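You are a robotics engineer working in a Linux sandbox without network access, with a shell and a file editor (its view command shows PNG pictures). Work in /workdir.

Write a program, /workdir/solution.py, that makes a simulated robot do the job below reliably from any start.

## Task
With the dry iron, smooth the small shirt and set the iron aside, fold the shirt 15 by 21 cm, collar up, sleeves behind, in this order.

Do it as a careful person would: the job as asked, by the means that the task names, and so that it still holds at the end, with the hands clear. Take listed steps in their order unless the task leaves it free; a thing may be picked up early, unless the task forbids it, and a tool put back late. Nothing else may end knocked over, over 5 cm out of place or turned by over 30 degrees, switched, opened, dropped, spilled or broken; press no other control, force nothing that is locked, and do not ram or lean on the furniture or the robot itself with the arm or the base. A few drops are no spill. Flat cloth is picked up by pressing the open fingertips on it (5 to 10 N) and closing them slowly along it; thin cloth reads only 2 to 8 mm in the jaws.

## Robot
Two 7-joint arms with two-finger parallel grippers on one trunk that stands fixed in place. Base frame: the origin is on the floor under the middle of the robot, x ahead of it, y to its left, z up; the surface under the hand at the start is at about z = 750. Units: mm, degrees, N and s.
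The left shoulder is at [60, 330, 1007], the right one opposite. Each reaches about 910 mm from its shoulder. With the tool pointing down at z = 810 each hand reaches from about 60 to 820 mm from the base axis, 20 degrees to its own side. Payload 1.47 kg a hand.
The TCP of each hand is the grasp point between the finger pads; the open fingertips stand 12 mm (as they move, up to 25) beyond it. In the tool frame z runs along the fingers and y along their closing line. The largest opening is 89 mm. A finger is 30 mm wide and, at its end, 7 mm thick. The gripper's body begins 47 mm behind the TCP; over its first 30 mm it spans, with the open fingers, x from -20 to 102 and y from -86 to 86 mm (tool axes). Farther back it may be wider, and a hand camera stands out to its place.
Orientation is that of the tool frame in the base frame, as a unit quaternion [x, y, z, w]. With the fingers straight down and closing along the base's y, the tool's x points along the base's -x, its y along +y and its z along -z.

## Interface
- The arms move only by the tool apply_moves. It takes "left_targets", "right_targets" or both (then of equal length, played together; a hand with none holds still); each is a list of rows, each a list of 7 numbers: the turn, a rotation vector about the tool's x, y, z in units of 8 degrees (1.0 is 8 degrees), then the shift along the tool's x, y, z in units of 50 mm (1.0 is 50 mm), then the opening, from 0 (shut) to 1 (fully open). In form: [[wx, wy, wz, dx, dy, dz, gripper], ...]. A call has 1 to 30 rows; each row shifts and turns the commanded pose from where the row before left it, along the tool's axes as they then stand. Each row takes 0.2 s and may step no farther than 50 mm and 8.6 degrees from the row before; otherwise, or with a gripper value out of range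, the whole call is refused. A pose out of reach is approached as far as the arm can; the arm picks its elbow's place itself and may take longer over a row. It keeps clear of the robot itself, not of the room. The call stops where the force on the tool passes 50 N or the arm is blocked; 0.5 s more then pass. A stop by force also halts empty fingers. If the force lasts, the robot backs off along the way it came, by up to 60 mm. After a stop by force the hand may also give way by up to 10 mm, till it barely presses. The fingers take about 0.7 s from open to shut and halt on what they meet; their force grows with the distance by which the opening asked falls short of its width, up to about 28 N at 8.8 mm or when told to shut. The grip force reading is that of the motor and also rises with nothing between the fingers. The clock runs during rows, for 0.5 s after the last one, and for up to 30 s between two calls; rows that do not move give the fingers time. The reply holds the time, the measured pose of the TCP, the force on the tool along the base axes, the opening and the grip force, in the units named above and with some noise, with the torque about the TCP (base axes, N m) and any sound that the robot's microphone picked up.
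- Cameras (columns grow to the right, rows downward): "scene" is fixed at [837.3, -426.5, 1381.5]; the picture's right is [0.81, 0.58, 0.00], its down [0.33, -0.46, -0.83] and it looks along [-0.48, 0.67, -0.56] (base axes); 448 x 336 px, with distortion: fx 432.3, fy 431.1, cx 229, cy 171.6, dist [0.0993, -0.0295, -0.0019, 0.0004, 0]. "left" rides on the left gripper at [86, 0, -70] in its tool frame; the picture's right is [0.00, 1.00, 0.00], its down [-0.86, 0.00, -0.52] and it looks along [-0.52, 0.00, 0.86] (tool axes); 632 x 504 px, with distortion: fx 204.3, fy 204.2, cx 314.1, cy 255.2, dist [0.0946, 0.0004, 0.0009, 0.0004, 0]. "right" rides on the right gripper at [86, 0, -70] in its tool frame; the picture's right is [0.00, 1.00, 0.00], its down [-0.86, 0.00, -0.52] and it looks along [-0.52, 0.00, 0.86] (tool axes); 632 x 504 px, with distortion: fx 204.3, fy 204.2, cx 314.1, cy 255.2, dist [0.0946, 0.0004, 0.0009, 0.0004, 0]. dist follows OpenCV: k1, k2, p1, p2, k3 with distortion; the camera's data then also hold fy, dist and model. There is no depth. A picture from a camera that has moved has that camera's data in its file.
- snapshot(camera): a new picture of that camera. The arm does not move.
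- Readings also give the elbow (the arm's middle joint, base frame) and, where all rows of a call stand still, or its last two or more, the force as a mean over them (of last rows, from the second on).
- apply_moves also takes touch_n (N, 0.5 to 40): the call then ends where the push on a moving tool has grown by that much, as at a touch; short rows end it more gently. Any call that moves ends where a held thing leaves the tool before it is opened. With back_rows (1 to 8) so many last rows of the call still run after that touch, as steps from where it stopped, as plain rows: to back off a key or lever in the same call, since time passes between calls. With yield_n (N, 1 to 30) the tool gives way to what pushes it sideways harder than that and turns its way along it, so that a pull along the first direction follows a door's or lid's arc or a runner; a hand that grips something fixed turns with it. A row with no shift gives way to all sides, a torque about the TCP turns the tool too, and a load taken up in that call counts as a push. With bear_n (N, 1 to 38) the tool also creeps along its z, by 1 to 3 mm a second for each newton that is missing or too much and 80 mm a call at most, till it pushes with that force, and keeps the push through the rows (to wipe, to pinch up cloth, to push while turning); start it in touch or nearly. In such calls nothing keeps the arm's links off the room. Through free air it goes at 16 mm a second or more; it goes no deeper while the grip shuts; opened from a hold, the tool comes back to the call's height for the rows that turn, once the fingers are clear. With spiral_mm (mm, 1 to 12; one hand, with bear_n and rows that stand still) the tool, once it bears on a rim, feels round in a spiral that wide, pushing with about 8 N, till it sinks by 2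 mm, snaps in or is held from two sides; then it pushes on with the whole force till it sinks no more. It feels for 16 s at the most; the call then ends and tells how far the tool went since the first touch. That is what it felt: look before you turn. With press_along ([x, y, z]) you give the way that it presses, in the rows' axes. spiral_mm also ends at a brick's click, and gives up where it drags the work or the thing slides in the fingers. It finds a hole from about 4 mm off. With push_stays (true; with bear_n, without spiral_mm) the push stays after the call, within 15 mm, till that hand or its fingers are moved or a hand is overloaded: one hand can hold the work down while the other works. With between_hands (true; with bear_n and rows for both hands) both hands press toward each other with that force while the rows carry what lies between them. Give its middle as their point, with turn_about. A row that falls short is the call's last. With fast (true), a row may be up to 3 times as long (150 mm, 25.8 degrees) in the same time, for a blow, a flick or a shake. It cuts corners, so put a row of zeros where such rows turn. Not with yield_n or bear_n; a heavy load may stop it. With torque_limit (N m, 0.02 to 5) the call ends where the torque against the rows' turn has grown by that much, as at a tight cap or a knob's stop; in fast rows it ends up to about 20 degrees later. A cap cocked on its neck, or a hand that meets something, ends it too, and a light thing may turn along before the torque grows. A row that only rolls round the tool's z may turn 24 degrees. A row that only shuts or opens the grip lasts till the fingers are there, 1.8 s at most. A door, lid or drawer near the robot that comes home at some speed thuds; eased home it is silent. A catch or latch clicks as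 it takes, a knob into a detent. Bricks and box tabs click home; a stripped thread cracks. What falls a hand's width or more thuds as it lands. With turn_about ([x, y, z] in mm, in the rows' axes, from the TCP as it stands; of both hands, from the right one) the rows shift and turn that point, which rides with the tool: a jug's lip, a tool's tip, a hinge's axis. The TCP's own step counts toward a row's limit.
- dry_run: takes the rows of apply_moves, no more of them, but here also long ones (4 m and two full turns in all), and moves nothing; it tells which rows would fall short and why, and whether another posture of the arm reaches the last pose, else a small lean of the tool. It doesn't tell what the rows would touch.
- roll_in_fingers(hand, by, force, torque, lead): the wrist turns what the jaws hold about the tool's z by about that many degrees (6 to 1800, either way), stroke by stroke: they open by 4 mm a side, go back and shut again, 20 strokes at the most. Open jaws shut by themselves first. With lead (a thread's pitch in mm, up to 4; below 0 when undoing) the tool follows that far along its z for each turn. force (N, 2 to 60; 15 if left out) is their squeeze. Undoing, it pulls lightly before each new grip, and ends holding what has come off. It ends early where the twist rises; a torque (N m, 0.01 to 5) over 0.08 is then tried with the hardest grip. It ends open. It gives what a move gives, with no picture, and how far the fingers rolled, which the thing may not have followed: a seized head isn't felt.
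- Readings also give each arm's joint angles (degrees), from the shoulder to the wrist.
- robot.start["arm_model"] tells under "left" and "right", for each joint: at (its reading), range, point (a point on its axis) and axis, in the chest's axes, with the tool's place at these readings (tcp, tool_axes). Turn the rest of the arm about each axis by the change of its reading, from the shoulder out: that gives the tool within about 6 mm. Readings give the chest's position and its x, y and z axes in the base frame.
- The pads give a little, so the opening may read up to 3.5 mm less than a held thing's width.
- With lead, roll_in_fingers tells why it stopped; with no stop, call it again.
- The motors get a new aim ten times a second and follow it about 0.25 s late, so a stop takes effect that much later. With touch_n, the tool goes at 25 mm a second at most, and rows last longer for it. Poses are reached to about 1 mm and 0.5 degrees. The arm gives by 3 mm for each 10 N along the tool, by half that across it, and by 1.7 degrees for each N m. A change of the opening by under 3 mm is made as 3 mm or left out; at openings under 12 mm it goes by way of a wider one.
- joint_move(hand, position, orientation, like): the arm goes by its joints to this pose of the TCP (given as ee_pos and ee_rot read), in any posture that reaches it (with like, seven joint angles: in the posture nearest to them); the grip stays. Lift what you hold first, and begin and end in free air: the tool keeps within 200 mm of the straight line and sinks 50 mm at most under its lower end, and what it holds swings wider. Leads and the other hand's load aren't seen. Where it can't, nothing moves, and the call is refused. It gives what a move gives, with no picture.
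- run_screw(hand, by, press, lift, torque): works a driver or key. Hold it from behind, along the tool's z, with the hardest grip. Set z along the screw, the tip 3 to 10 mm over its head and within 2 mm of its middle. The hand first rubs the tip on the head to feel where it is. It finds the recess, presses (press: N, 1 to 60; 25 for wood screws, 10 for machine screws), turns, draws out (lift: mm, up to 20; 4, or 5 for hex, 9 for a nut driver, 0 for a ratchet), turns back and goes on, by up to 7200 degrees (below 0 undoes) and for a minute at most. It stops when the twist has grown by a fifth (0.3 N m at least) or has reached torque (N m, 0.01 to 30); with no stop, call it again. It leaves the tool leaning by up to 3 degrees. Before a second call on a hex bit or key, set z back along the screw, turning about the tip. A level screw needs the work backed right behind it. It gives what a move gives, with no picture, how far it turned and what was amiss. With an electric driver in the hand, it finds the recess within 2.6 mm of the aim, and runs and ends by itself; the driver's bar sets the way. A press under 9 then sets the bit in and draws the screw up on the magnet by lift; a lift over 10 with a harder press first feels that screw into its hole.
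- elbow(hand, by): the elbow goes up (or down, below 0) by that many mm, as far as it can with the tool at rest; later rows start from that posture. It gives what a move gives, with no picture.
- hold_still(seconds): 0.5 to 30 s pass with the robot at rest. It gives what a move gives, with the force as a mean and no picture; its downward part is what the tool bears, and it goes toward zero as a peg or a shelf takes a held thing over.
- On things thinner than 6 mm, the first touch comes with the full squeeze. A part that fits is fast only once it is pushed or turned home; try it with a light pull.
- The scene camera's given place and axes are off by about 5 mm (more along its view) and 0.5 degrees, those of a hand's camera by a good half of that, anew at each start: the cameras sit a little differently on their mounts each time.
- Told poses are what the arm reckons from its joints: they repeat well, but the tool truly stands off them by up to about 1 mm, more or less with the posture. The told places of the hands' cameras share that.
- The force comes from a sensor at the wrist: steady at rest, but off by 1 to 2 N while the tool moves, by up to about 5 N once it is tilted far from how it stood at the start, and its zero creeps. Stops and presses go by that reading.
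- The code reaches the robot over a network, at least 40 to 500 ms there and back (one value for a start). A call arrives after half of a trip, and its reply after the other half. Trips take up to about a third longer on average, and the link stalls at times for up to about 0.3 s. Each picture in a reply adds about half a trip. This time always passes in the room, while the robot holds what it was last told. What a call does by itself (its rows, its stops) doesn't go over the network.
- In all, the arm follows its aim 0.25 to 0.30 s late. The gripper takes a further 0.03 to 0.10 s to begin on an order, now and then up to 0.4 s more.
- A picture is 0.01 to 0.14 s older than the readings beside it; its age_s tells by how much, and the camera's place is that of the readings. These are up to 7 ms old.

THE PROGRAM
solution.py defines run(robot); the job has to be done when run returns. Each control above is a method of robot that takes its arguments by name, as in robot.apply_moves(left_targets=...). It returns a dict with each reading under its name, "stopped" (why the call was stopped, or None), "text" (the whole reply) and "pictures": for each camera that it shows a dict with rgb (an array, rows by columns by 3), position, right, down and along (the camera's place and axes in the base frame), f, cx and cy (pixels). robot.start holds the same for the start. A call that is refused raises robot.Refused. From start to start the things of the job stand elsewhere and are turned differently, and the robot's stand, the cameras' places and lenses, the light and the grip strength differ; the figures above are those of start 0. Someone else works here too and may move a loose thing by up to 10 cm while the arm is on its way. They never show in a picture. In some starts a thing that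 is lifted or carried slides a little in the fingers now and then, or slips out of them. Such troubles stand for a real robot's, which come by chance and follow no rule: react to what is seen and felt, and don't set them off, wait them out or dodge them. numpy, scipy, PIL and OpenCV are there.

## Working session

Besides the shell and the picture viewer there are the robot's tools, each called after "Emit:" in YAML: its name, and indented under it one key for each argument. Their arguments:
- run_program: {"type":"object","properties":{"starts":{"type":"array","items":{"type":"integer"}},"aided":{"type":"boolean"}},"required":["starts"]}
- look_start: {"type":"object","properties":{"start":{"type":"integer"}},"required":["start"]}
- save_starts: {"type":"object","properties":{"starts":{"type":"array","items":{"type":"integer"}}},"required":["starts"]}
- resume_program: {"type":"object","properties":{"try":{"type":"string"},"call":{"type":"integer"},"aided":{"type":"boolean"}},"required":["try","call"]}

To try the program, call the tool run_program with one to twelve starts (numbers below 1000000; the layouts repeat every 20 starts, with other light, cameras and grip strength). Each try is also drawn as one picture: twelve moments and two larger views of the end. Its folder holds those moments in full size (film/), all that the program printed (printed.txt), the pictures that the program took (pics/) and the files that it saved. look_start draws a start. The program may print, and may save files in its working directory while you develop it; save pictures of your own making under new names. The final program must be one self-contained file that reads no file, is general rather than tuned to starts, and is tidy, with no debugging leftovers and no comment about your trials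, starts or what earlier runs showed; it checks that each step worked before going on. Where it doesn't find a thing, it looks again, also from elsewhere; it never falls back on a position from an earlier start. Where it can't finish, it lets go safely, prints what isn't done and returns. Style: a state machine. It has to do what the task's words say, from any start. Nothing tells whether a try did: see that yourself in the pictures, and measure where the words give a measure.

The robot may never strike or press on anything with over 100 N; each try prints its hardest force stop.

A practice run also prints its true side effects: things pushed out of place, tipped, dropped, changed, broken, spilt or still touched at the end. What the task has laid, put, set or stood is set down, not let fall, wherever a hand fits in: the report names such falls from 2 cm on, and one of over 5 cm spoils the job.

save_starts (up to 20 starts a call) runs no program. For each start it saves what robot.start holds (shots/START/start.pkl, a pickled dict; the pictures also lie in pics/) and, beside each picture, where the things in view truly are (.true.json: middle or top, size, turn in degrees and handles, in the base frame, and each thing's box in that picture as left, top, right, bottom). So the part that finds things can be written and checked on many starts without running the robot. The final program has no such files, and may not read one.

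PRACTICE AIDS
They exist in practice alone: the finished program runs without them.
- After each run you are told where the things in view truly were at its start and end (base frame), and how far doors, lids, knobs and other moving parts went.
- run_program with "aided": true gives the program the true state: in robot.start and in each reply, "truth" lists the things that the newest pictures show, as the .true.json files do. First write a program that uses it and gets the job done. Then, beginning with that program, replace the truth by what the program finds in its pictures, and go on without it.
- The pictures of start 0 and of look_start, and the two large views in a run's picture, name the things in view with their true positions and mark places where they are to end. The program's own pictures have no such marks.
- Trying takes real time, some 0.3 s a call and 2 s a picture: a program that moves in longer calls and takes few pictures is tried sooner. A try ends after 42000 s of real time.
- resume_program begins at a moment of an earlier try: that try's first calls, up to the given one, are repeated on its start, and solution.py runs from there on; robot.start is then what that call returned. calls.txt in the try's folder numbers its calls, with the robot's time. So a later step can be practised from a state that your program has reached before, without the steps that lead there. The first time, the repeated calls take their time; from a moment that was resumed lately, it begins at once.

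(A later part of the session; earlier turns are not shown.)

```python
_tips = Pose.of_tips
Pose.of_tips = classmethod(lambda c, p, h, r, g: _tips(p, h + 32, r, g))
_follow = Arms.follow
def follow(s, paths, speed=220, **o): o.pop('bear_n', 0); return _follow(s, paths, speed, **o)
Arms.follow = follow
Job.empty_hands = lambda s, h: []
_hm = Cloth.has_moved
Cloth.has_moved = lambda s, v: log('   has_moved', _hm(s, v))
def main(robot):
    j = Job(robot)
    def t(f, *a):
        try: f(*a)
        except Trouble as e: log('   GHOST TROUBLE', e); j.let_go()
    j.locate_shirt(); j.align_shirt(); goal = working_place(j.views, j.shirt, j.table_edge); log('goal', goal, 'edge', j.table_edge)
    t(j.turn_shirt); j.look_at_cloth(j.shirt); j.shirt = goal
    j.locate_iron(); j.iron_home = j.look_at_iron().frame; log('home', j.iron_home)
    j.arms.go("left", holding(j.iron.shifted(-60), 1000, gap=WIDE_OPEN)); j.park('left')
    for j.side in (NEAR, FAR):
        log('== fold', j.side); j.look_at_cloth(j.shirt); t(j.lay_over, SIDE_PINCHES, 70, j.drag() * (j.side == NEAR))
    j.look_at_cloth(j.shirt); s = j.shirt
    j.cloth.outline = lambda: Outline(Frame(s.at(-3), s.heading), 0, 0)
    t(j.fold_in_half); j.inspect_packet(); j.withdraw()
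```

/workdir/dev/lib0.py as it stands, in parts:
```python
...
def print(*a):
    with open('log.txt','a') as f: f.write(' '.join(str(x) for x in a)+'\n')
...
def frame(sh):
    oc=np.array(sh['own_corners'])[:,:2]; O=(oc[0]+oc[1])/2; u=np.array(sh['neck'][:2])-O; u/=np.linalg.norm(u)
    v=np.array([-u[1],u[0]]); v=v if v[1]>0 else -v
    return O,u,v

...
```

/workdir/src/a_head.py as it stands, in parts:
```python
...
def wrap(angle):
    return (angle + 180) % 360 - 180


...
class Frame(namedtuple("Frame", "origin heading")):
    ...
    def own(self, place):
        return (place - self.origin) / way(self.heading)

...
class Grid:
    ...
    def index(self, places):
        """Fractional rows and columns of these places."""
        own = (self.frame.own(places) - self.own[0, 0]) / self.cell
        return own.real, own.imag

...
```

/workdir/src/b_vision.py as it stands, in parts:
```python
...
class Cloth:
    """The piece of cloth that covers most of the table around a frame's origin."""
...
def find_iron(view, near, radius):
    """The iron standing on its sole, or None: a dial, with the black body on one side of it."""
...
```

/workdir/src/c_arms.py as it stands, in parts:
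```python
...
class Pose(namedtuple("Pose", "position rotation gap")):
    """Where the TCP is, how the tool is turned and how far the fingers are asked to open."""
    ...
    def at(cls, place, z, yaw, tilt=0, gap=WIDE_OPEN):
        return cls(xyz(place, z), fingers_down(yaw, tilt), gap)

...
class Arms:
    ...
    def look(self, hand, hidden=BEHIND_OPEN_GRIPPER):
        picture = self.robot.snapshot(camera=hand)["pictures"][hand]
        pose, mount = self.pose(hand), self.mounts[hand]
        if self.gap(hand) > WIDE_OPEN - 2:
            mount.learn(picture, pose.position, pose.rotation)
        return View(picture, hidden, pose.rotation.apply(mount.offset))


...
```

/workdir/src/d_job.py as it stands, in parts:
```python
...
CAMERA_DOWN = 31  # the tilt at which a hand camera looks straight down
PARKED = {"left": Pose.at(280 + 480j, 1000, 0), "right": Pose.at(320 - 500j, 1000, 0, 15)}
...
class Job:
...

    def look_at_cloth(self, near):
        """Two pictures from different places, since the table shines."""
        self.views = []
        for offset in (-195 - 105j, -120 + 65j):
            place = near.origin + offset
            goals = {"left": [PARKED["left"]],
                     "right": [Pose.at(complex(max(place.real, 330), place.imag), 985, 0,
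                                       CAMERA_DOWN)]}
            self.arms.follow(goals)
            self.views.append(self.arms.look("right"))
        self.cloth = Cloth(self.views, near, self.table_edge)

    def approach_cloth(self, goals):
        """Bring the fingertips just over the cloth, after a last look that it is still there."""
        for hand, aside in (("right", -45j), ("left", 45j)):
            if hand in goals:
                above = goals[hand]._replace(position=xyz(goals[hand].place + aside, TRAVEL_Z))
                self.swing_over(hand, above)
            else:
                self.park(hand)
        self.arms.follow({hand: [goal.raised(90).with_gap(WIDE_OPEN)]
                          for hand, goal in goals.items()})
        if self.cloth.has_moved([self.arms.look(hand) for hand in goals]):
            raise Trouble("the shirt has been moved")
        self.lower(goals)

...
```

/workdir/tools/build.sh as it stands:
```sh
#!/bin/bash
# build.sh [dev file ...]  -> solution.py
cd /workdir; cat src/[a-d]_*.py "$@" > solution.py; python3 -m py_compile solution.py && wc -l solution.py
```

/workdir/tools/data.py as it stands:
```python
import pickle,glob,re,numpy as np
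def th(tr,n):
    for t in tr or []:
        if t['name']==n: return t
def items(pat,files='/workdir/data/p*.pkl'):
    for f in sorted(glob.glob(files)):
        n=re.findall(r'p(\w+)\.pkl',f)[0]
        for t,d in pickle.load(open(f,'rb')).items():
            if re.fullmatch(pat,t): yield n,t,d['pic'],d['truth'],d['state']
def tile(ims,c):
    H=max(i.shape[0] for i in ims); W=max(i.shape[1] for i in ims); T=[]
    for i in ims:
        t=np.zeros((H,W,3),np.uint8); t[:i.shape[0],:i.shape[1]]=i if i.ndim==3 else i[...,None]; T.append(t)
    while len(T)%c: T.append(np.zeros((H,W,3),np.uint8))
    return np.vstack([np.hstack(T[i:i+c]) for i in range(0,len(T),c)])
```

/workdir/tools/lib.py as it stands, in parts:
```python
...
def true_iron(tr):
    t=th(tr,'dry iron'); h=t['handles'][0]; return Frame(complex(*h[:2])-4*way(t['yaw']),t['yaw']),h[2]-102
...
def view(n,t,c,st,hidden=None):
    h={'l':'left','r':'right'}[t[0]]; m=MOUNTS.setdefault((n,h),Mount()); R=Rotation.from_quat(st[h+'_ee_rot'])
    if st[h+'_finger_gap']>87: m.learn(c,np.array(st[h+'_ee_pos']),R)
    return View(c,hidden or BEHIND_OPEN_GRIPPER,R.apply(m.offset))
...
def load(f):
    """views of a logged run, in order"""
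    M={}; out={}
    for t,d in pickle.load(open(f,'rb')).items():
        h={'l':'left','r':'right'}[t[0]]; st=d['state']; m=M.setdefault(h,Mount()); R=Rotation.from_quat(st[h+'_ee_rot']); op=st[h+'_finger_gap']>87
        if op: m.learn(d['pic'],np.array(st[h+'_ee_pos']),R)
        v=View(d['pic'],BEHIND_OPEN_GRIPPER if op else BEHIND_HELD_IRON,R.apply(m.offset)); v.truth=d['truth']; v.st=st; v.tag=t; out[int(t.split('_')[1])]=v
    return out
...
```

View /workdir/out/a.png

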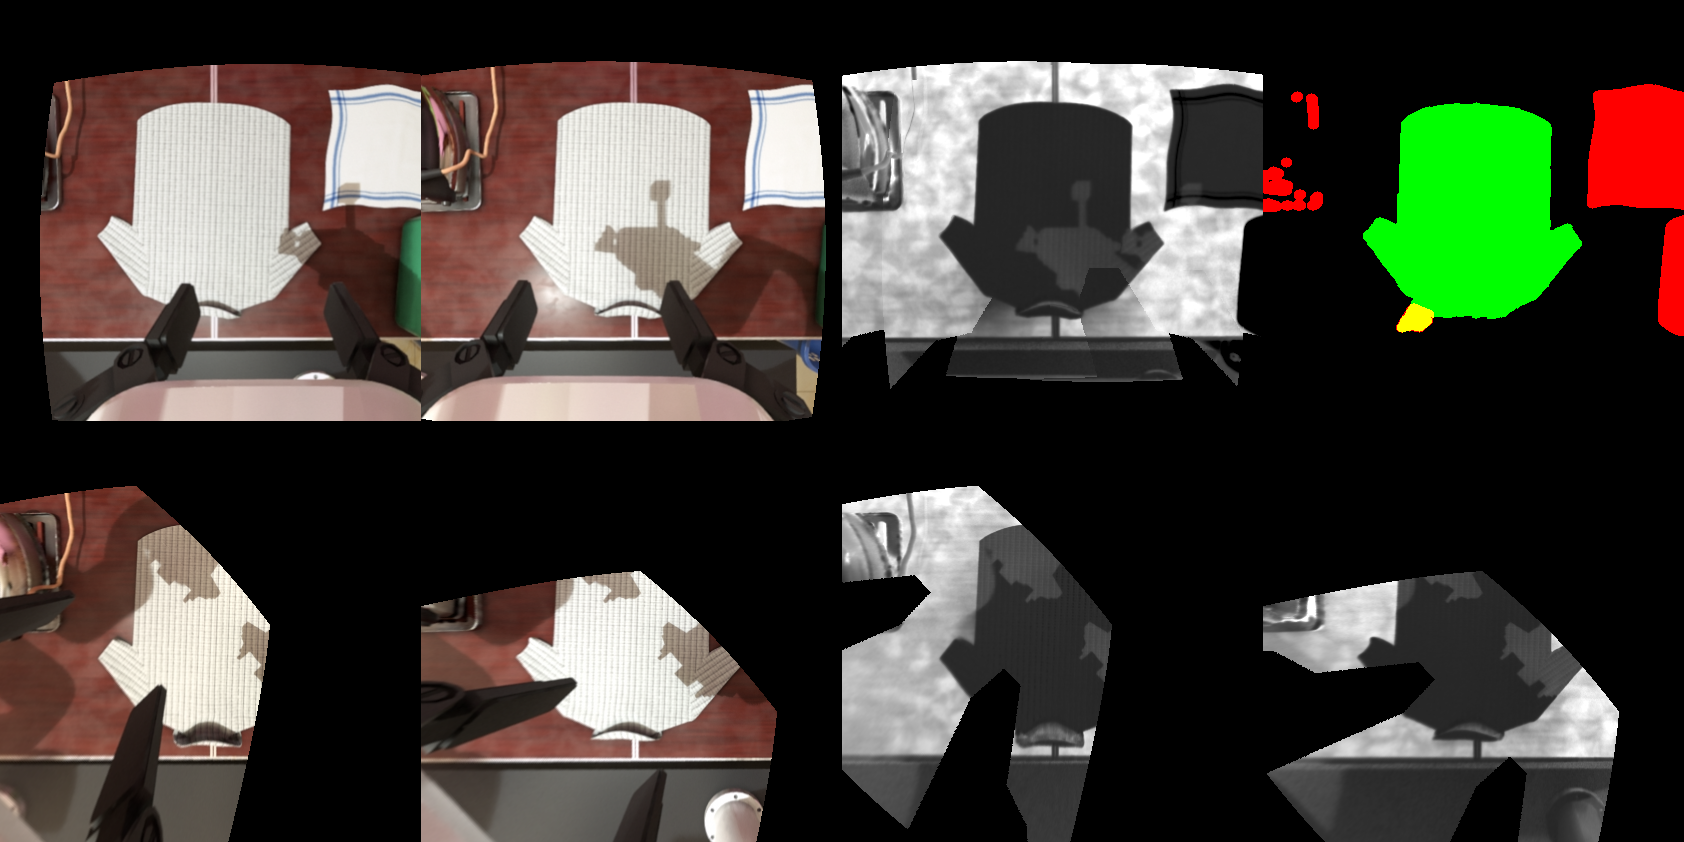

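```bash
cd /workdir; python3 - <<'E'
p='src/d_job.py'; s=open(p).read()
a=s.index('    def look_at_cloth'); b=s.index('    def approach_cloth')
s=s[:a]+'''    def look_at_cloth(self, near):
        """From three sides, so that glare or a finger in one picture is made up for by another."""
        self.views = []
        for offset, yaw in ((-120 + 65j, 0), (-195 - 105j, 0), (-80 - 160j, 60)):
            place = near.origin + offset
            lookout = Pose.at(complex(max(place.real, 330), place.imag), 985, yaw, CAMERA_DOWN)
            self.arms.follow({"left": [PARKED["left"]], "right": [lookout]})
            self.views.append(self.arms.look("right"))
        self.cloth = Cloth(self.views, near, self.table_edge)

'''+s[b:]
open(p,'w').write(s)
E
python3 tools/fake2.py 2 6 11 2>&1 | tail; tools/build.sh dev/log.py dev/ghost.py
```

```text
The shirt measures 146 by 206 mm.
   calls 120 t 265 cpu 4 near {'left': (297, [357.0, 161.0, 819.0]), 'right': (205, [174.0, -161.0, 784.0])} far 700
6 (648, 30, 180)  goal (-0+24j) edge -246 tilt 30 rows 224 cover 0.955 >1s 0.926 max 12s
 line 70 drag 148 tilt [0, 0] line 71 drag 0 tilt [0, -4] half left 0 -2,-0,-0.0
The shirt measures 144 by 204 mm.
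   calls 120 t 268 cpu 4 near {'left': (342, [378.0, 207.0, 784.0]), 'right': (295, [334.0, -329.0, 996.0])} far 722
11 (548, -170, 180)  goal 20j edge -249 tilt 30 rows 213 cover 0.954 >1s 0.908 max 11s
 line 70 drag 90 tilt [0, 0] line 71 drag 0 tilt [0, 0] half right 10 -2,-1,-0.0
The shirt measures 144 by 206 mm.
   calls 119 t 258 cpu 4 near {'left': (335, [313.0, 357.0, 984.0]), 'right': (246, [274.0, -211.0, 784.0])} far 716
1157 solution.py
```

Emit:
run_program:
  starts: [5,11,18,2]
  aided: true

```text
start 5: the program ran to its end; ended at 184 s after 90 calls; force stops 0; side effects: none; picture: runs/012_start5/film.png
truly, at the start (base frame, mm): dry iron middle [768.0, 250.0, 816.0], turned 0.0 degrees; small shirt middle [654.0, -120.0, 752.0], its own corners (two of the hem, then the upper outer ends) [[509.0, -306.0, 751.0], [447.0, -5.0, 751.0], [792.0, 43.0, 754.0], [845.0, -215.0, 754.0]], the middle of its top edge [850.0, -79.0, 756.0], 100% lying open
truly, at the end (base frame, mm): dry iron middle [768.0, 250.0, 816.0], turned 0.0 degrees; small shirt middle [654.0, -120.0, 752.0], its own corners (two of the hem, then the upper outer ends) [[509.0, -306.0, 751.0], [447.0, -5.0, 751.0], [792.0, 43.0, 754.0], [845.0, -215.0, 754.0]], the middle of its top edge [850.0, -79.0, 756.0], 100% lying open; ironing basin middle [512.0, -628.0, 780.0], turned -88.0 degrees
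truly, parts that move: heat dial of the iron turns from 0 (shut) to 270 (open) degrees: 270 at the start, 270 to 270 on the way, 270 at the end; socket switch turns from -11 (shut) to 11 (open) degrees: 11 at the start, 11 to 11 on the way, 11 at the end
The shirt measures 412 by 428 mm.

start 11: the program ran to its end; ended at 175 s after 89 calls; force stops 0; side effects: none; picture: runs/012_start11/film.png
truly, at the start (base frame, mm): dry iron middle [668.0, 200.0, 816.0], turned 0.0 degrees; small shirt middle [548.0, -170.0, 752.0], its own corners (two of the hem, then the upper outer ends) [[727.0, -17.0, 751.0], [727.0, -324.0, 751.0], [379.0, -301.0, 753.0], [380.0, -38.0, 753.0]], the middle of its top edge [347.0, -170.0, 756.0], 100% lying open; socket switch middle [618.0, 322.0, 797.0], turned to 11.0 degrees (shut -11.0, open 11.0); heat dial of the iron middle [716.0, 202.0, 876.0], turned to 270.0 degrees (shut 0.0, open 270.0); iron plug middle [685.0, 322.0, 800.0], turned 0.0 degrees; iron rest middle [668.0, 200.0, 755.0], turned -88.0 degrees; handkerchief middle [676.0, -526.0, 751.0], its own corners [[551.0, -395.0, 751.0], [542.0, -633.0, 752.0], [784.0, -646.0, 752.0], [794.0, -409.0, 751.0]], 100% lying open
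truly, at the end (base frame, mm): dry iron middle [668.0, 200.0, 816.0], turned 0.0 degrees; small shirt middle [548.0, -170.0, 752.0], its own corners (two of the hem, then the upper outer ends) [[727.0, -17.0, 751.0], [727.0, -324.0, 751.0], [379.0, -301.0, 753.0], [380.0, -38.0, 753.0]], the middle of its top edge [347.0, -170.0, 756.0], 100% lying open; ironing basin middle [404.0, -695.0, 780.0], turned -91.0 degrees; handkerchief middle [676.0, -526.0, 751.0], its own corners [[551.0, -395.0, 751.0], [542.0, -633.0, 752.0], [784.0, -646.0, 752.0], [794.0, -409.0, 751.0]], 100% lying open
truly, parts that move: socket switch turns from -11 (shut) to 11 (open) degrees: 11 at the start, 11 to 11 on the way, 11 at the end; heat dial of the iron turns from 0 (shut) to 270 (open) degrees: 270 at the start, 270 to 270 on the way, 270 at the end
The shirt measures 449 by 418 mm.

start 18: the program ran to its end; ended at 165 s after 90 calls; force stops 0; side effects: none; picture: runs/012_start18/film.png
truly, at the start (base frame, mm): dry iron middle [768.0, 400.0, 816.0], turned 0.0 degrees; small shirt middle [654.0, 29.0, 752.0], its own corners (two of the hem, then the upper outer ends) [[449.0, -89.0, 751.0], [505.0, 213.0, 751.0], [843.0, 128.0, 753.0], [795.0, -130.0, 753.0]], the middle of its top edge [851.0, -7.0, 756.0], 100% lying open; heat dial of the iron middle [816.0, 402.0, 876.0], turned to 270.0 degrees (shut 0.0, open 270.0); socket switch middle [718.0, 522.0, 797.0], turned to 11.0 degrees (shut -11.0, open 11.0); iron rest middle [768.0, 400.0, 755.0], turned -88.0 degrees
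truly, at the end (base frame, mm): dry iron middle [768.0, 400.0, 816.0], turned 0.0 degrees; small shirt middle [654.0, 29.0, 752.0], its own corners (two of the hem, then the upper outer ends) [[449.0, -89.0, 751.0], [505.0, 213.0, 751.0], [843.0, 128.0, 753.0], [795.0, -130.0, 753.0]], the middle of its top edge [851.0, -7.0, 756.0], 100% lying open; ironing basin middle [506.0, -473.0, 780.0], turned -88.0 degrees
truly, parts that move: heat dial of the iron turns from 0 (shut) to 270 (open) degrees: 270 at the start, 270 to 270 on the way, 270 at the end; socket switch turns from -11 (shut) to 11 (open) degrees: 11 at the start, 11 to 11 on the way, 11 at the end
The shirt measures 408 by 424 mm.

start 2: the program ran to its end; ended at 173 s after 90 calls; force stops 0; side effects: none; picture: runs/012_start2/film.png
truly, at the start (base frame, mm): dry iron middle [568.0, 250.0, 816.0], turned 0.0 degrees; small shirt middle [448.0, -120.0, 752.0], its own corners (two of the hem, then the upper outer ends) [[632.0, 27.0, 751.0], [621.0, -280.0, 752.0], [275.0, -245.0, 753.0], [284.0, 17.0, 753.0]], the middle of its top edge [247.0, -113.0, 756.0], 100% lying open; heat dial of the iron middle [616.0, 252.0, 876.0], turned to 270.0 degrees (shut 0.0, open 270.0); socket switch middle [518.0, 372.0, 797.0], turned to 11.0 degrees (shut -11.0, open 11.0); iron plug middle [585.0, 372.0, 800.0], turned 0.0 degrees; iron rest middle [568.0, 250.0, 755.0], turned -88.0 degrees
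truly, at the end (base frame, mm): dry iron middle [568.0, 250.0, 816.0], turned 0.0 degrees; small shirt middle [448.0, -120.0, 752.0], its own corners (two of the hem, then the upper outer ends) [[632.0, 27.0, 751.0], [621.0, -280.0, 752.0], [275.0, -245.0, 753.0], [284.0, 17.0, 753.0]], the middle of its top edge [247.0, -113.0, 756.0], 100% lying open; ironing basin middle [313.0, -640.0, 780.0], turned -95.0 degrees; socket switch middle [518.0, 372.0, 797.0], turned to 11.0 degrees (shut -11.0, open 11.0); handkerchief middle [576.0, -476.0, 751.0], its own corners [[451.0, -345.0, 751.0], [442.0, -583.0, 752.0], [684.0, -596.0, 752.0], [694.0, -359.0, 751.0]], 100% lying open; yellow duster middle [514.0, -700.0, 753.0], its own corners [[445.0, -626.0, 753.0], [442.0, -764.0, 754.0], [579.0, -772.0, 753.0], [582.0, -634.0, 755.0]], 100% lying open; water spray bottle middle [515.0, -815.0, 862.0], turned 180.0 degrees; heat dial of the iron middle [616.0, 252.0, 876.0], turned to 270.0 degrees (shut 0.0, open 270.0); plastic hanger middle [700.0, 558.0, 1147.0], turned -90.0 degrees; iron rest middle [568.0, 250.0, 755.0], turned -88.0 degrees
truly, parts that move: heat dial of the iron turns from 0 (shut) to 270 (open) degrees: 270 at the start, 270 to 270 on the way, 270 at the end; socket switch turns from -11 (shut) to 11 (open) degrees: 11 at the start, 11 to 11 on the way, 11 at the end
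The shirt measures 444 by 418 mm.
```

```bash
cd /workdir; for n in 5 11 18 2; do echo "--- $n"; grep -E "TROUBLE|REFUSED|TEXT|STOP|has_moved|goal|home|Trace|Error|shirt \(" runs/012_start$n/log.txt | sed 's/ F\[[^]]*\]//g' | uniq | cut -c1-330 | grep -v -e '-90) iron' ; cp runs/012_start$n/pics.pkl data/g$n.pkl; done; grep -A12 "fold_in_half real" runs/012_start11/log.txt | sed 's/ S-\?[0-9].*//'
```

```text
--- 5
   -> shirt ((653-120j), (11.9)) iron None S-179,-152,1 -177,155,1 170,131,4 169,-132,4 202,-0,6 top778 I[744, 252, 861] y0 t0
   -> shirt ((651-120j), (11.9)) iron None S-177,-153,1 -175,154,1 172,130,4 170,-133,4 203,-1,6 top778 I[744, 252, 861] y0 t0
goal Frame(origin=np.complex128(650.6153164655119-95.72419784048223j), heading=-90) edge 403.5381604904304
   has_moved False
   -> shirt ((651-120j), (11.9)) iron None S-177,-153,1 -175,154,1 172,130,4 170,-133,4 203,-1,6 top778 I[744, 252, 861] y0 t0
home Frame(origin=np.complex128(743.1657597553725+248.09012124974308j), heading=np.int64(2))
   has_moved False
--- 11
   -> shirt ((555-170j), (-179.8)) iron None S-172,-152,1 -171,155,1 177,130,3 175,-133,3 208,-1,6 top777 I[644, 202, 861] y0 t0
   -> shirt ((551-170j), (-180.0)) iron None S-176,-153,1 -176,154,1 172,131,3 171,-132,3 204,0,6 top777 I[644, 202, 861] y0 t0
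goal Frame(origin=np.complex128(551.2510949447477-145.68817013802754j), heading=-90) edge 300.1784927540227
   has_moved False
   -> shirt ((551-170j), (-180.0)) iron None S-176,-153,1 -176,154,1 172,131,3 171,-132,3 204,0,6 top777 I[644, 202, 861] y0 t0
home Frame(origin=np.complex128(640.0700328224846+197.2302662048751j), heading=np.int64(3))
   has_moved False
--- 18
   -> shirt ((651+29j), (-10.2)) iron None S-178,-152,1 -176,155,1 172,131,3 170,-131,3 204,-0,6 top778 I[744, 402, 861] y0 t0
   -> shirt ((650+30j), (-10.1)) iron None S-177,-152,1 -175,155,1 173,131,3 171,-132,3 205,-1,6 top778 I[744, 402, 861] y0 t0
goal Frame(origin=np.complex128(649.7448575834846+45.62122076762593j), heading=-90) edge 398.7534994335464
   has_moved False
   -> shirt ((650+30j), (-10.1)) iron None S-177,-152,1 -175,155,1 173,131,3 171,-132,3 205,-1,6 top778 I[744, 402, 861] y0 t0
home Frame(origin=np.complex128(734.6260398274659+394.8405744097831j), heading=np.int64(3))
   has_moved False
--- 2
   -> shirt ((452-117j), (177.9)) iron None S-174,-151,1 -175,156,2 172,134,3 173,-128,3 205,3,6 top777 I[544, 252, 861] y0 t0
   -> shirt ((451-119j), (178.1)) iron None S-176,-152,1 -175,155,2 172,132,3 171,-131,3 204,1,6 top777 I[544, 252, 861] y0 t0
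goal Frame(origin=np.complex128(451.0649733141038-95.04592321745784j), heading=-90) edge 200.17880263861605
   has_moved False
   -> shirt ((451-119j), (178.1)) iron None S-176,-152,1 -175,155,2 172,132,3 171,-131,3 204,1,6 top777 I[544, 252, 861] y0 t0
home Frame(origin=np.complex128(542.426413343461+249.98481625171644j), heading=np.int64(2))
   has_moved False
== fold_in_half real 349
  74 t146.4 join R[452,-386,950] F[-0.6,-0.6,0.5] g88.8 q[-7,-23,-2,147,3,41,-11]
  75 t148.4 appl R[451,-342,909] F[-0.4,-0.4,0.8] g88.8
  76 t148.4 snap r_76_fold_in_half
   has_moved False
  77 t150.6 appl R[452,-342,846] F[-0.2,-0.5,0.6] g46.3
  78 t152.2 appl R[452,-342,820] F[0.0,-0.4,0.4] g46.3
  79 t155.3 appl R[452,-341,819] F[-0.2,-0.5,0.5] g0.0
  80 t159.7 appl R[451,83,828] F[-0.5,0.0,-0.1] g0.0
  81 t162.0 appl R[451,123,924] F[-0.4,-0.5,-0.6] g36.0
  82 t163.0 appl R[451,123,925] F[-0.9,-0.7,-0.1] g36.0
   -> shirt ((458-146j), -90) iron ((640+197j), (3))
== inspect_packet real 385
```

```bash
cd /workdir; cp runs/012_start2/pics.pkl data/g2.pkl; cat > /tmp/a.py <<'E'
exec(open('/workdir/tools/lib.py').read())
V=[(n,t,view(n,t,c,st),true_iron(tr)) for n,t,c,tr,st in items('l_(survey|hover60|drop60)')]
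for n in (2,5,11,18):
    L=[v for v in load(f'/workdir/data/g{n}.pkl').values() if v.tag.startswith('l') and 'locate_iron' in v.tag][:2]
    V+=[(n,t,v,true_iron(v.truth)) for t,v in zip(('l_survey','l_hover60'),L)]
pickle.dump([(n,t,v.picture,v.redness,v.light,tuple(T),z) for n,t,v,(T,z) in V],open('/tmp/iv.pkl','wb'))
def row(a,b,h,c): return [(p,h) for p in np.linspace(a,b,c)]
def two(f): return f(1j)+f(-1j)
sl=np.array([-55-37j,-47-70j])
G=dict(dsleeve=row(*sl,73,8),dbump=row(-83-2j,-83+2j,81,3),dhandle=two(lambda s:row(-57+10*s,58+10*s,104,8)),dheel=two(lambda s:row(-73+10*s,-71+32*s,31,4)),dside=two(lambda s:row(-67+34*s,23+27*s,41,6)),
 bsleeve=row(*(sl+13),73,8)[4:]+row(*(sl-13),73,8)[4:],bbump=row(-93-4j,-93+4j,81,3),bheel=two(lambda s:row(-91+14*s,-89+40*s,31,4)),bside=two(lambda s:row(-67+53*s,33+53*s,21,6)),bnose=two(lambda s:row(53+25*s,83+25*s,104,3)))
_fr=find_rings; C={}
def find_rings(v,g,z):
    if id(v) not in C: C[id(v)]=_fr(v,g,z)[:2]
    return C[id(v)]
def test(name,G):
    global iron_marks
    iron_marks=lambda:[(np.array([p for p,_ in m]),np.array([h for _,h in m])) for m in (sum((v for k,v in G.items() if k[0]==c),[]) for c in 'db')]
    R={}; no=0
    for n,t,v,(T,z) in V:
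        I=find_iron(v,T.at(70),70)
        if I is None: no+=1; continue
        e=T.own(I.frame.origin); R.setdefault(t,[]).append((e.real,e.imag,wrap(I.frame.heading-T.heading),I.sole_z-z))
    print(f'{name:9}',no,*[f"{t[2:6]} {np.mean(r,0).round(1)} {abs(np.array(r)).max(0).round().astype(int)}" for t,r in R.items()],sep=' | ')
test('all',G)
for k in G: test(k,{a:b for a,b in G.items() if a!=k})
test('+cord',dict(G,bcord=row(-46-76j,-45-79j,73,6),dend=row(-48-66j,-47-69j,73,6)))
test('+bump',dict(G,bb=two(lambda s:row(-85+15*s,-87+17*s,81,4)),db=two(lambda s:row(-82+5*s,-85+6*s,81,4))))
test('+side',dict(G,ds=two(lambda s:row(-60+42*s,-10+43*s,31,6))))
E
python3 /tmp/a.py
```

```text
all       | 0 | surv [-0.5 -3.   1.3 -5.6] [ 9 16  5 11] | hove [ 1.4 -3.8  2.1 -1.7] [5 7 3 3] | drop [ 2.   3.1 -2.6 -1. ] [3 9 9 3]
dsleeve   | 0 | surv [-3.2 -3.8  1.6 -3.8] [24 16  5 11] | hove [ 2.9 -4.   2.3 -2.6] [15  7  4 11] | drop [ 1.9  0.9 -1.1 -1. ] [4 2 4 3]
dbump     | 0 | surv [ 0.  -2.8  1.2 -6.4] [ 9 15  4 11] | hove [ 0.9 -4.1  2.3 -1.3] [5 7 3 3] | drop [ 1.4  2.5 -2.2 -0.6] [4 9 9 2]
dhandle   | 0 | surv [ 0.2 -2.5  1.1 -6.8] [ 9 15  4 11] | hove [ 3.4 -1.9  0.8 -3. ] [7 5 5 6] | drop [ 2.   2.  -1.9 -1.1] [4 5 3 3]
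dheel     | 0 | surv [-0.9 -2.7  1.1 -4.9] [ 9  7  3 11] | hove [ 0.9 -3.9  2.2 -1.3] [5 7 3 3] | drop [ 1.8  3.1 -2.6 -0.9] [4 9 9 3]
dside     | 0 | surv [-0.5 -2.6  1.  -5.8] [ 9 16  5 11] | hove [ 1.  -3.7  2.  -1.4] [5 7 3 3] | drop [ 1.9  2.  -1.9 -1. ] [4 3 4 3]
bsleeve   | 1 | surv [-0.7 -3.7  1.7 -5.1] [ 9 16  5 11] | hove [ 2.8 -3.9  2.2 -2.5] [15  6  3 11] | drop [ 1.5  2.9 -2.5 -0.6] [ 3 10 10  3]
bbump     | 0 | surv [-0.5 -3.3  1.4 -5.6] [ 9 15  4 11] | hove [ 1.6 -3.9  2.2 -1.8] [5 7 3 3] | drop [ 2.   3.1 -2.6 -1. ] [3 9 9 3]
bheel     | 0 | surv [ 0.5 -3.2  1.4 -6.8] [ 9 16  5 11] | hove [ 2.8 -3.7  2.1 -2.6] [5 7 3 4] | drop [ 3.8  2.9 -2.5 -2.2] [7 6 6 5]
bside     | 0 | surv [-1.3  0.1 -0.4 -4.8] [ 7  6  5 11] | hove [ 0.9  0.2 -0.7 -1.3] [4 8 7 3] | drop [ 1.4  2.  -1.9 -0.6] [4 3 5 2]
bnose     | 0 | surv [-2.1 -3.4  1.4 -5.7] [24 16  5 11] | hove [ 1.2 -4.   2.2 -1.5] [5 7 3 3] | drop [ 1.6  2.7 -2.4 -0.8] [3 9 9 3]
+cord     | 0 | surv [-0.1 -1.4  0.1 -6.5] [ 9  7  3 11] | hove [ 3.4  0.2 -0.6 -3. ] [6 3 3 5] | drop [ 2.5  3.1 -2.6 -1.4] [5 4 6 3]
+bump     | 0 | surv [-0.7 -3.6  1.6 -5.1] [ 9 18  6 11] | hove [ 3.9 -2.5  1.2 -3.3] [15  6  3 11] | drop [ 2.   1.  -1.1 -1.1] [3 3 2 4]
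+side     | 0 | surv [-1.8 -3.5  1.5 -6.2] [24 16  5 11] | hove [ 2.1 -3.7  2.  -2.1] [7 6 5 6] | drop [ 2.   3.7 -3.  -1. ] [4 9 9 3]
```

```bash
cd /workdir && ls && ls src dev tools data && wc -l src/* && cat tools/build.sh && ls /tmp/a.py
```

```text
__pycache__
data
dev
out
pics
runs
shots
solution.py
src
start0
tools
data:
g11.pkl
g18.pkl
g2.pkl
g5.pkl
p200.pkl
p201.pkl
p202.pkl
p203.pkl
p205.pkl
p206.pkl
p208.pkl
p211.pkl
p214.pkl
p217.pkl
p218.pkl
p219.pkl

dev:
e1.py
e2.py
e3.py
e4.py
e5.py
e6.py
ghost.py
lib0.py
lib1.py
log.py

src:
a_head.py
b_vision.py
c_arms.py
d_job.py

tools:
build.sh
data.py
dump.py
fake.py
fake2.py
kin.py
lib.py
mont.py
o1.py
sheet.py
vis.py
z.py
  118 src/a_head.py
  273 src/b_vision.py
  302 src/c_arms.py
  388 src/d_job.py
 1081 total
#!/bin/bash
# build.sh [dev file ...]  -> solution.py
cd /workdir; cat src/[a-d]_*.py "$@" > solution.py; python3 -m py_compile solution.py && wc -l solution.py
/tmp/a.py
```

```bash
cd /workdir && cat src/a_head.py src/b_vision.py
```

```text
"""Iron a small shirt, set the iron back on its rest, and fold the shirt to 15 by 21 cm.

Lengths are in mm and angles in degrees. A place on the table is a complex number, x + iy in
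the base frame. The job is a state machine (class Job); it finds things with the hand cameras.
"""
import contextlib
import itertools
from collections import Counter, namedtuple

import cv2
import numpy as np
from scipy import ndimage
from scipy.spatial.transform import Rotation

TABLE_Z = 750
PACKET_WIDTH, PACKET_LENGTH = 150, 210


class Trouble(Exception):
    """A step did not go as planned."""


# ---------------------------------------------------------------- geometry

def way(angle):
    """The unit step along a heading."""
    return np.exp(1j * np.radians(angle))


def wrap(angle):
    return (angle + 180) % 360 - 180


def xyz(place, z):
    place = np.asarray(place)
    return np.stack(np.broadcast_arrays(place.real, place.imag, z), -1).astype(float)


def mirrored(half):
    """A closed outline from its half on one side of the real axis."""
    half = np.array(half)
    return np.r_[half, half[::-1].conj()]


def spaced(line, step):
    """Points along a broken line, at most `step` apart."""
    pieces = [np.linspace(a, b, int(np.ceil(abs(b - a) / step)), endpoint=False)
              for a, b in zip(line[:-1], line[1:])]
    return np.concatenate(pieces + [line[-1:]])


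class Frame(namedtuple("Frame", "origin heading")):
    """How a thing lies on the table. Its own coordinates are u + iv, with u along the heading."""

    def at(self, own):
        return self.origin + np.asarray(own) * way(self.heading)

    def own(self, place):
        return (place - self.origin) / way(self.heading)

    def shifted(self, by):
        return Frame(self.origin + by, self.heading)

    def is_near(self, other, distance, angle):
        return (abs(self.origin - other.origin) < distance
                and abs(wrap(self.heading - other.heading)) < angle)


class Grid:
    """Square cells on the table, around a frame's origin. Rows run along u, columns along v."""

    def __init__(self, frame, half_u, half_v, cell):
        self.frame, self.cell = frame, cell
        self.u = np.arange(-(half_u // cell), half_u // cell + 1) * cell
        self.v = np.arange(-(half_v // cell), half_v // cell + 1) * cell
        self.own = self.u[:, None] + 1j * self.v
        self.places = frame.at(self.own)

    def index(self, places):
        """Fractional rows and columns of these places."""
        own = (self.frame.own(places) - self.own[0, 0]) / self.cell
        return own.real, own.imag

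    def filled(self, outline):
        rows, columns = self.index(outline)
        mask = np.zeros(self.own.shape, np.uint8)
        cv2.fillPoly(mask, [np.round(np.c_[columns, rows] * 16).astype(np.int32)], 1, shift=4)
        return mask > 0

    def distance_to(self, mask):
        return ndimage.distance_transform_edt(~mask) * self.cell

    def without_thin(self, mask, width):
        """The mask without its parts that are narrower than `width`."""
        size = int(width // self.cell) | 1
        disc = cv2.getStructuringElement(cv2.MORPH_ELLIPSE, (size, size))
        return cv2.morphologyEx(mask.astype(np.uint8), cv2.MORPH_OPEN, disc) > 0


# ---------------------------------------------------------------- the things' shapes

# The shirt lies face down; u runs from its middle to the collar.
SHIRT = mirrored([-215, -215 + 46j, -211 + 80j, -204 + 103j, -192 + 131j, -175 + 154j, 34 + 156j,
                  16 + 194j, 59 + 224j, 173 + 132j, 200 + 60j, 206])
SHIRT_RADIUS = 233
COLLAR = mirrored([178, 186 + 68j, 210 + 68j])

# The iron, from the point of its handle over which it balances; u runs to the nose.
SOLE = mirrored([-80 + 44j, -30 + 52j, 20 + 50j, 70 + 36j, 110 + 17j, 138])
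IRON_BODY = mirrored([-90 + 48j, -30 + 58j, 20 + 56j, 70 + 42j, 110 + 23j, 144])
DIAL_U, DIAL_RADIUS = 83, 15
DIAL_HEIGHT, GRIP_HEIGHT = 115, 97
CORD_OUTLET = -50 - 87j

# The iron's rest, from where the iron's balance point belongs.
REST = mirrored([-90 + 68j, 146 + 68j])
REST_RAILS = [mirrored([-68 + 4j, 124 + 4j]) + 1j * v for v in (-37.5, -12.5, 12.5, 37.5)]
REST_TOP = TABLE_Z + 9


# ---------------------------------------------------------------- seeing

# What the open gripper, or the gripper with the iron in it, hides in its camera (column, row).
BEHIND_OPEN_GRIPPER = [(0, 455), (85, 375), (140, 360), (195, 278), (232, 278), (246, 325),
                       (215, 420), (415, 420), (384, 325), (398, 278), (435, 278), (490, 360),
                       (545, 375), (632, 455), (632, 504), (0, 504)]
BEHIND_HELD_IRON = [(0, 490), (120, 385), (215, 330), (225, 235), (140, 245), (140, 195),
                    (225, 165), (235, 105), (315, 80), (395, 105), (410, 200), (410, 330),
                    (510, 385), (632, 490), (632, 504), (0, 504)]
RED = 0.115


# The open finger's outline in the tool frame, edge by edge: start, end and the way out of it.
FINGER_EDGES = [((15, 54.5, -24), (15, 51, 9), (0, 1, 0)), ((15, 50, 11), (15, 46, 11), (1, 0, 1)),
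                ((12, 44.4, 12), (-13, 44.4, 12), (0, -1, 0)),
                ((-15, 44.4, 10), (-15, 44.4, -24), (0, -1, 0))]


def project(picture, points):
    """The rows and columns at which points of the base frame appear."""
    rays = points - picture["position"]
    depth = np.maximum(rays @ picture["along"], 1)
    x, y = rays @ picture["right"] / depth, rays @ picture["down"] / depth
    k1, k2, p1, p2, k3 = picture["dist"]
    r2 = x * x + y * y
    radial = 1 + r2 * (k1 + r2 * (k2 + r2 * k3))
    return [picture["cy"] + picture["fy"] * (y * radial + p1 * (r2 + 2 * y * y) + 2 * p2 * x * y),
            picture["cx"] + picture["f"] * (x * radial + 2 * p1 * x * y + p2 * (r2 + 2 * x * x))]


class Mount:
    """How far a hand camera sits from its told place, judged by where it sees the open fingers."""

    def __init__(self):
        steps = np.arange(-10, 11.)
        self.offsets = np.stack(np.meshgrid(steps, steps, steps, indexing="ij"), -1)
        self.evidence = np.zeros(self.offsets.shape[:3])
        self.offset = np.zeros(3)

    def learn(self, picture, position, rotation):
        light = np.log(picture["rgb"][..., 0] + 10.0)
        for start, end, out in FINGER_EDGES:
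            for side in ([1, 1, 1], [1, -1, 1]):
                edge = np.linspace(start, end, 6) * side - self.offsets[..., None, :]
                outside, inside = (ndimage.map_coordinates(light, project(
                    picture, position + (edge + by) @ rotation.as_matrix().T), order=1)
                    for by in (np.multiply(out, side), -np.multiply(out, side)))
                self.evidence += np.clip(outside - inside, -0.2, 0.6).mean(-1)
        self.offset = self.offsets[self.evidence >= 0.97 * self.evidence.max()].mean(axis=0)


class View:
    """One picture. The table is red; cloth and metal are not, in light or in shadow."""

    def __init__(self, picture, hidden, correction):
        self.picture = dict(picture, position=picture["position"] + correction)
        rgb = cv2.GaussianBlur(picture["rgb"].astype(np.float32), (0, 0), 0.7)
        r, g, b = rgb.transpose(2, 0, 1)
        covered = cv2.fillPoly(np.zeros(r.shape, np.uint8), [np.array(hidden)], 1) > 0
        self.redness = (r - g) / (r + g + 10)
        white = ~covered & (b >= np.percentile(b[~covered], 95))
        self.redness -= np.clip(np.median(self.redness[white]), -0.06, 0.06)
        self.light = np.log(r + 10)
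        self.redness[covered] = self.light[covered] = np.nan

    def sample(self, layer, places, z):
        """The layer's values where these points appear; NaN where they are not in view."""
        pixels = project(self.picture, xyz(places, z))
        return ndimage.map_coordinates(layer, pixels, order=1, cval=np.nan)

    def slide(self, place, z, to_z):
        """Where the line of sight through a point passes another height."""
        x, y, height = self.picture["position"]
        foot = complex(x, y)
        return foot + (place - foot) * (height - to_z) / (height - z)


def redness(views, places, z):
    """Glare on the table moves with the camera, so the reddest view counts."""
    return np.fmax.reduce([view.sample(view.redness, places, z) for view in views])


def paleness(views, places, z):
    """1 on cloth or metal, -1 on the bare table, 0 where nothing is seen."""
    return np.nan_to_num(np.clip((RED - redness(views, places, z)) / 0.04, -1, 1))


def best_match(grid, values, pattern, headings, radius):
    """The frame in which `pattern(grid, frame)` agrees best with the values on the grid."""
    patch = Grid(Frame(0, grid.frame.heading), radius, radius, grid.cell)
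    best = (-np.inf, None)
    for heading in headings:
        kernel = pattern(patch, Frame(0, heading)).astype(np.float32)
        score = cv2.filter2D(values.astype(np.float32), -1, kernel / abs(kernel).sum(),
                             borderType=cv2.BORDER_CONSTANT)
        if score.max() > best[0]:
            best = (score.max(), Frame(grid.places.flat[score.argmax()], heading))
    return best


def rimmed(grid, inside, width):
    """+1 in a band inside a shape's edge, -1 in a band outside it."""
    return (1.0 * (inside & (grid.distance_to(~inside) <= width))
            - (~inside & (grid.distance_to(inside) <= width)))


def whole(own):
    return np.ones(np.shape(own), bool)


def fit_shirt(views, shirt, part=whole):
    """Fit the shirt's outline, or a part of it, to the edges near it.

    Returns the frame and the share of the points in view that have an edge within 6 mm.
    """
    line = spaced(SHIRT, 8)
    points, steps = (line[1:] + line[:-1]) / 2, np.diff(line)
    chosen = part(points) & ((points.real < COLLAR[0].real) | (abs(points.imag) > 80))
    points, outward = points[chosen], (1j * steps / abs(steps))[chosen]
    offsets = np.arange(-24, 25)
    for tolerance in (12, 6, 4):
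        across = shirt.at(points[:, None] + outward[:, None] * offsets)
        pale = paleness(views, across, TABLE_Z + 3)
        drop = ndimage.correlate1d(pale, np.r_[np.ones(6), 0, -np.ones(6)] / 12, mode="nearest")
        error = offsets[np.argmax(drop - 0.01 * abs(offsets), axis=1)]
        found, in_view = drop.max(axis=1) > 0.6, pale[:, 18:31].all(axis=1)
        if found.sum() < 0.3 * len(points):
            return shirt, 0
        slopes = np.c_[outward.real, outward.imag, (1j * points * outward.conj()).real]
        step = np.zeros(3)
        for _ in range(8):
            weight = found / np.hypot(1, (error - slopes @ step) / tolerance) ** 2
            step = np.linalg.lstsq(slopes * weight[:, None], error * weight, rcond=None)[0]
        shirt = Frame(shirt.at(complex(*step[:2])), wrap(shirt.heading + np.degrees(step[2])))
    return shirt, np.mean((found & (abs(error - slopes @ step) < 6))[in_view])


def find_shirt(views, near, part=whole):
    """The shirt, by that part of it which is still to lie open; or None."""
    def pattern(patch, frame):
        return rimmed(patch, patch.filled(frame.at(SHIRT)), 30) * part(frame.own(patch.places))

    grid = Grid(Frame(near, 0), 480, 480, 6)
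    _, shirt = best_match(grid, paleness(views, grid.places, TABLE_Z + 3), pattern,
                          range(-180, 180, 6), SHIRT_RADIUS + 36)
    shirt, share = fit_shirt(views, shirt, part)
    return shirt if share > 0.65 else None


def find_table_edge(views, near):
    """The x of the table's edge on the robot's side."""
    grid = Grid(Frame(near, 0), 450, 330, 3)
    red = redness(views, grid.places, TABLE_Z)
    share = (red > RED + 0.08).sum(axis=1) / np.maximum(np.isfinite(red).sum(axis=1), 1)
    beyond = np.flatnonzero((share < 0.1) & (grid.u < -100))
    return near.real + grid.u[beyond.max() + 1 if len(beyond) else 0]


def find_other_things(views, grid, shirt, table_edge):
    """The cells of the table on which something other than the shirt lies or stands."""
    pale = (paleness(views, grid.places, TABLE_Z + 3) > 0) & (grid.places.real > table_edge)
    return grid.without_thin(pale & (grid.distance_to(grid.filled(shirt.at(SHIRT))) > 8), 22)


Outline = namedtuple("Outline", "frame length width")


class Cloth:
    """The piece of cloth that covers most of the table around a frame's origin."""

    def __init__(self, views, near, table_edge):
        self.grid = grid = Grid(near, 340, 340, 2)
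        pale = (paleness(views, grid.places, TABLE_Z + 6) > 0) & (grid.places.real > table_edge + 3)
        pieces, _ = ndimage.label(grid.without_thin(pale, 22))
        counts = np.bincount(pieces[abs(grid.own) < 200], minlength=2)
        self.mask = pieces == counts[1:].argmax() + 1
        self.places = grid.places[self.mask]
        if len(self.places) * grid.cell ** 2 < PACKET_WIDTH * PACKET_LENGTH / 2:
            raise Trouble("the shirt is not in sight")

    def has_moved(self, views):
        """Whether bare table shows where the cloth was."""
        bare = redness(views, self.grid.places, TABLE_Z + 6) > RED + 0.09
        return self.grid.without_thin(bare & (self.grid.distance_to(~self.mask) > 6), 16).any()

    def outline(self):
        """The smallest rectangle round the cloth, with its length about along the grid's u."""
        boxes = []
        for heading in self.grid.frame.heading + np.arange(-20, 20.1, 0.5):
            own = self.places / way(heading)
            low, high = (complex(end(own.real), end(own.imag)) for end in (np.min, np.max))
            boxes.append(Outline(Frame((low + high) / 2 * way(heading), heading),
                                 (high - low).real, (high - low).imag))
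        return min(boxes, key=lambda box: box.length * box.width)


Iron = namedtuple("Iron", "frame sole_z")


def iron_marks():
    """Points on the iron's black parts and points just beside them: (own place, height) each."""
    def row(a, b, height, count):
        return [(place, height) for place in np.linspace(a, b, count)]

    sleeve = np.array([-55 - 37j, -47 - 70j])
    dark = row(*sleeve, 73, 8) + row(-83 - 2j, -83 + 2j, 81, 3)
    beside = (row(*(sleeve + 13), 73, 8)[4:] + row(*(sleeve - 13), 73, 8)[4:]
              + row(-93 - 4j, -93 + 4j, 81, 3))
    for side in (1j, -1j):
        dark += (row(-57 + 10 * side, 58 + 10 * side, 104, 8)
                 + row(-73 + 10 * side, -71 + 32 * side, 31, 4)
                 + row(-67 + 34 * side, 23 + 27 * side, 41, 6))
        beside += (row(-91 + 14 * side, -89 + 40 * side, 31, 4)
                   + row(-67 + 53 * side, 33 + 53 * side, 21, 6)
                   + row(53 + 25 * side, 83 + 25 * side, 104, 3))
    return [(np.array([p for p, _ in marks]), np.array([h for _, h in marks]))
            for marks in (dark, beside)]


def find_rings(view, grid, z):
    """The places that look most like the bright rim of the iron's dial."""
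    light = view.sample(view.light, grid.places, z).astype(np.float32)

    def moved(by):
        shift = np.float32([[1, 0, -by.imag / grid.cell], [0, 1, -by.real / grid.cell]])
        return cv2.warpAffine(light, shift, light.shape[::-1], borderValue=np.nan)

    score = np.zeros_like(light)
    for spoke in way(np.arange(0, 360, 15)):
        flanks = np.maximum(moved(spoke * (DIAL_RADIUS - 4.5)), moved(spoke * (DIAL_RADIUS + 4.5)))
        score += np.nan_to_num(np.clip(moved(spoke * DIAL_RADIUS) - flanks, -0.1, 0.3)) / 24
    peaks = (score == ndimage.maximum_filter(score, 15)) & (score > 0.06)
    return grid.places[peaks][np.argsort(-score[peaks])[:5]]


def find_iron(view, near, radius):
    """The iron standing on its sole, or None: a dial, with the black body on one side of it."""
    ring_z = TABLE_Z + 5 + DIAL_HEIGHT
    headings = np.arange(-180, 180)[:, None, None]
    soles = TABLE_Z + np.arange(-2, 15.)[None, :, None]
    best, iron = 0.3, None
    for ring in find_rings(view, Grid(Frame(near, 0), radius, radius, 1), ring_z):
        frames = Frame(view.slide(ring, ring_z, soles + DIAL_HEIGHT) - DIAL_U * way(headings),
                       headings)
        marks = [(frames.at(own), soles + height) for own, height in iron_marks()]
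        level = np.nanpercentile(view.sample(view.light, *marks[0]), 3)
        unlike_black = np.maximum((view.light - level - 0.2) / 0.7, (view.redness - 0.12) / 0.15)
        dark, beside = (np.nan_to_num(view.sample(np.clip(unlike_black, 0, 1), *mark), nan=0.5)
                        for mark in marks)
        score = ndimage.gaussian_filter(beside.mean(-1) - dark.mean(-1), 1.2,
                                        mode=("wrap", "nearest"))
        if score.max() > best:
            best = score.max()
            i, j = np.unravel_index(score.argmax(), score.shape)
            iron = Iron(Frame(frames.origin[i, j, 0], headings[i, 0, 0]), soles[0, j, 0])
    return iron


def find_rest(view, near, iron=None):
    """The rest within about 13 cm of where it was, or None. An iron hides the part under it."""
    def pattern(patch, frame):
        plate = patch.filled(frame.at(REST))
        rails = np.any([patch.filled(frame.at(rail)) for rail in REST_RAILS], axis=0)
        return 1.0 * plate - 2.5 * rails - (~plate & (patch.distance_to(plate) < 16))

    grid = Grid(near, 290, 220, 2)
    pale = paleness([view], grid.places, REST_TOP - 3)
    if iron:
        pale[grid.filled(iron.at(IRON_BODY))] = 0
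    score, rest = best_match(grid, pale, pattern, near.heading + np.arange(-30, 31, 3), 180)
    return rest if score > 0.2 else None
```

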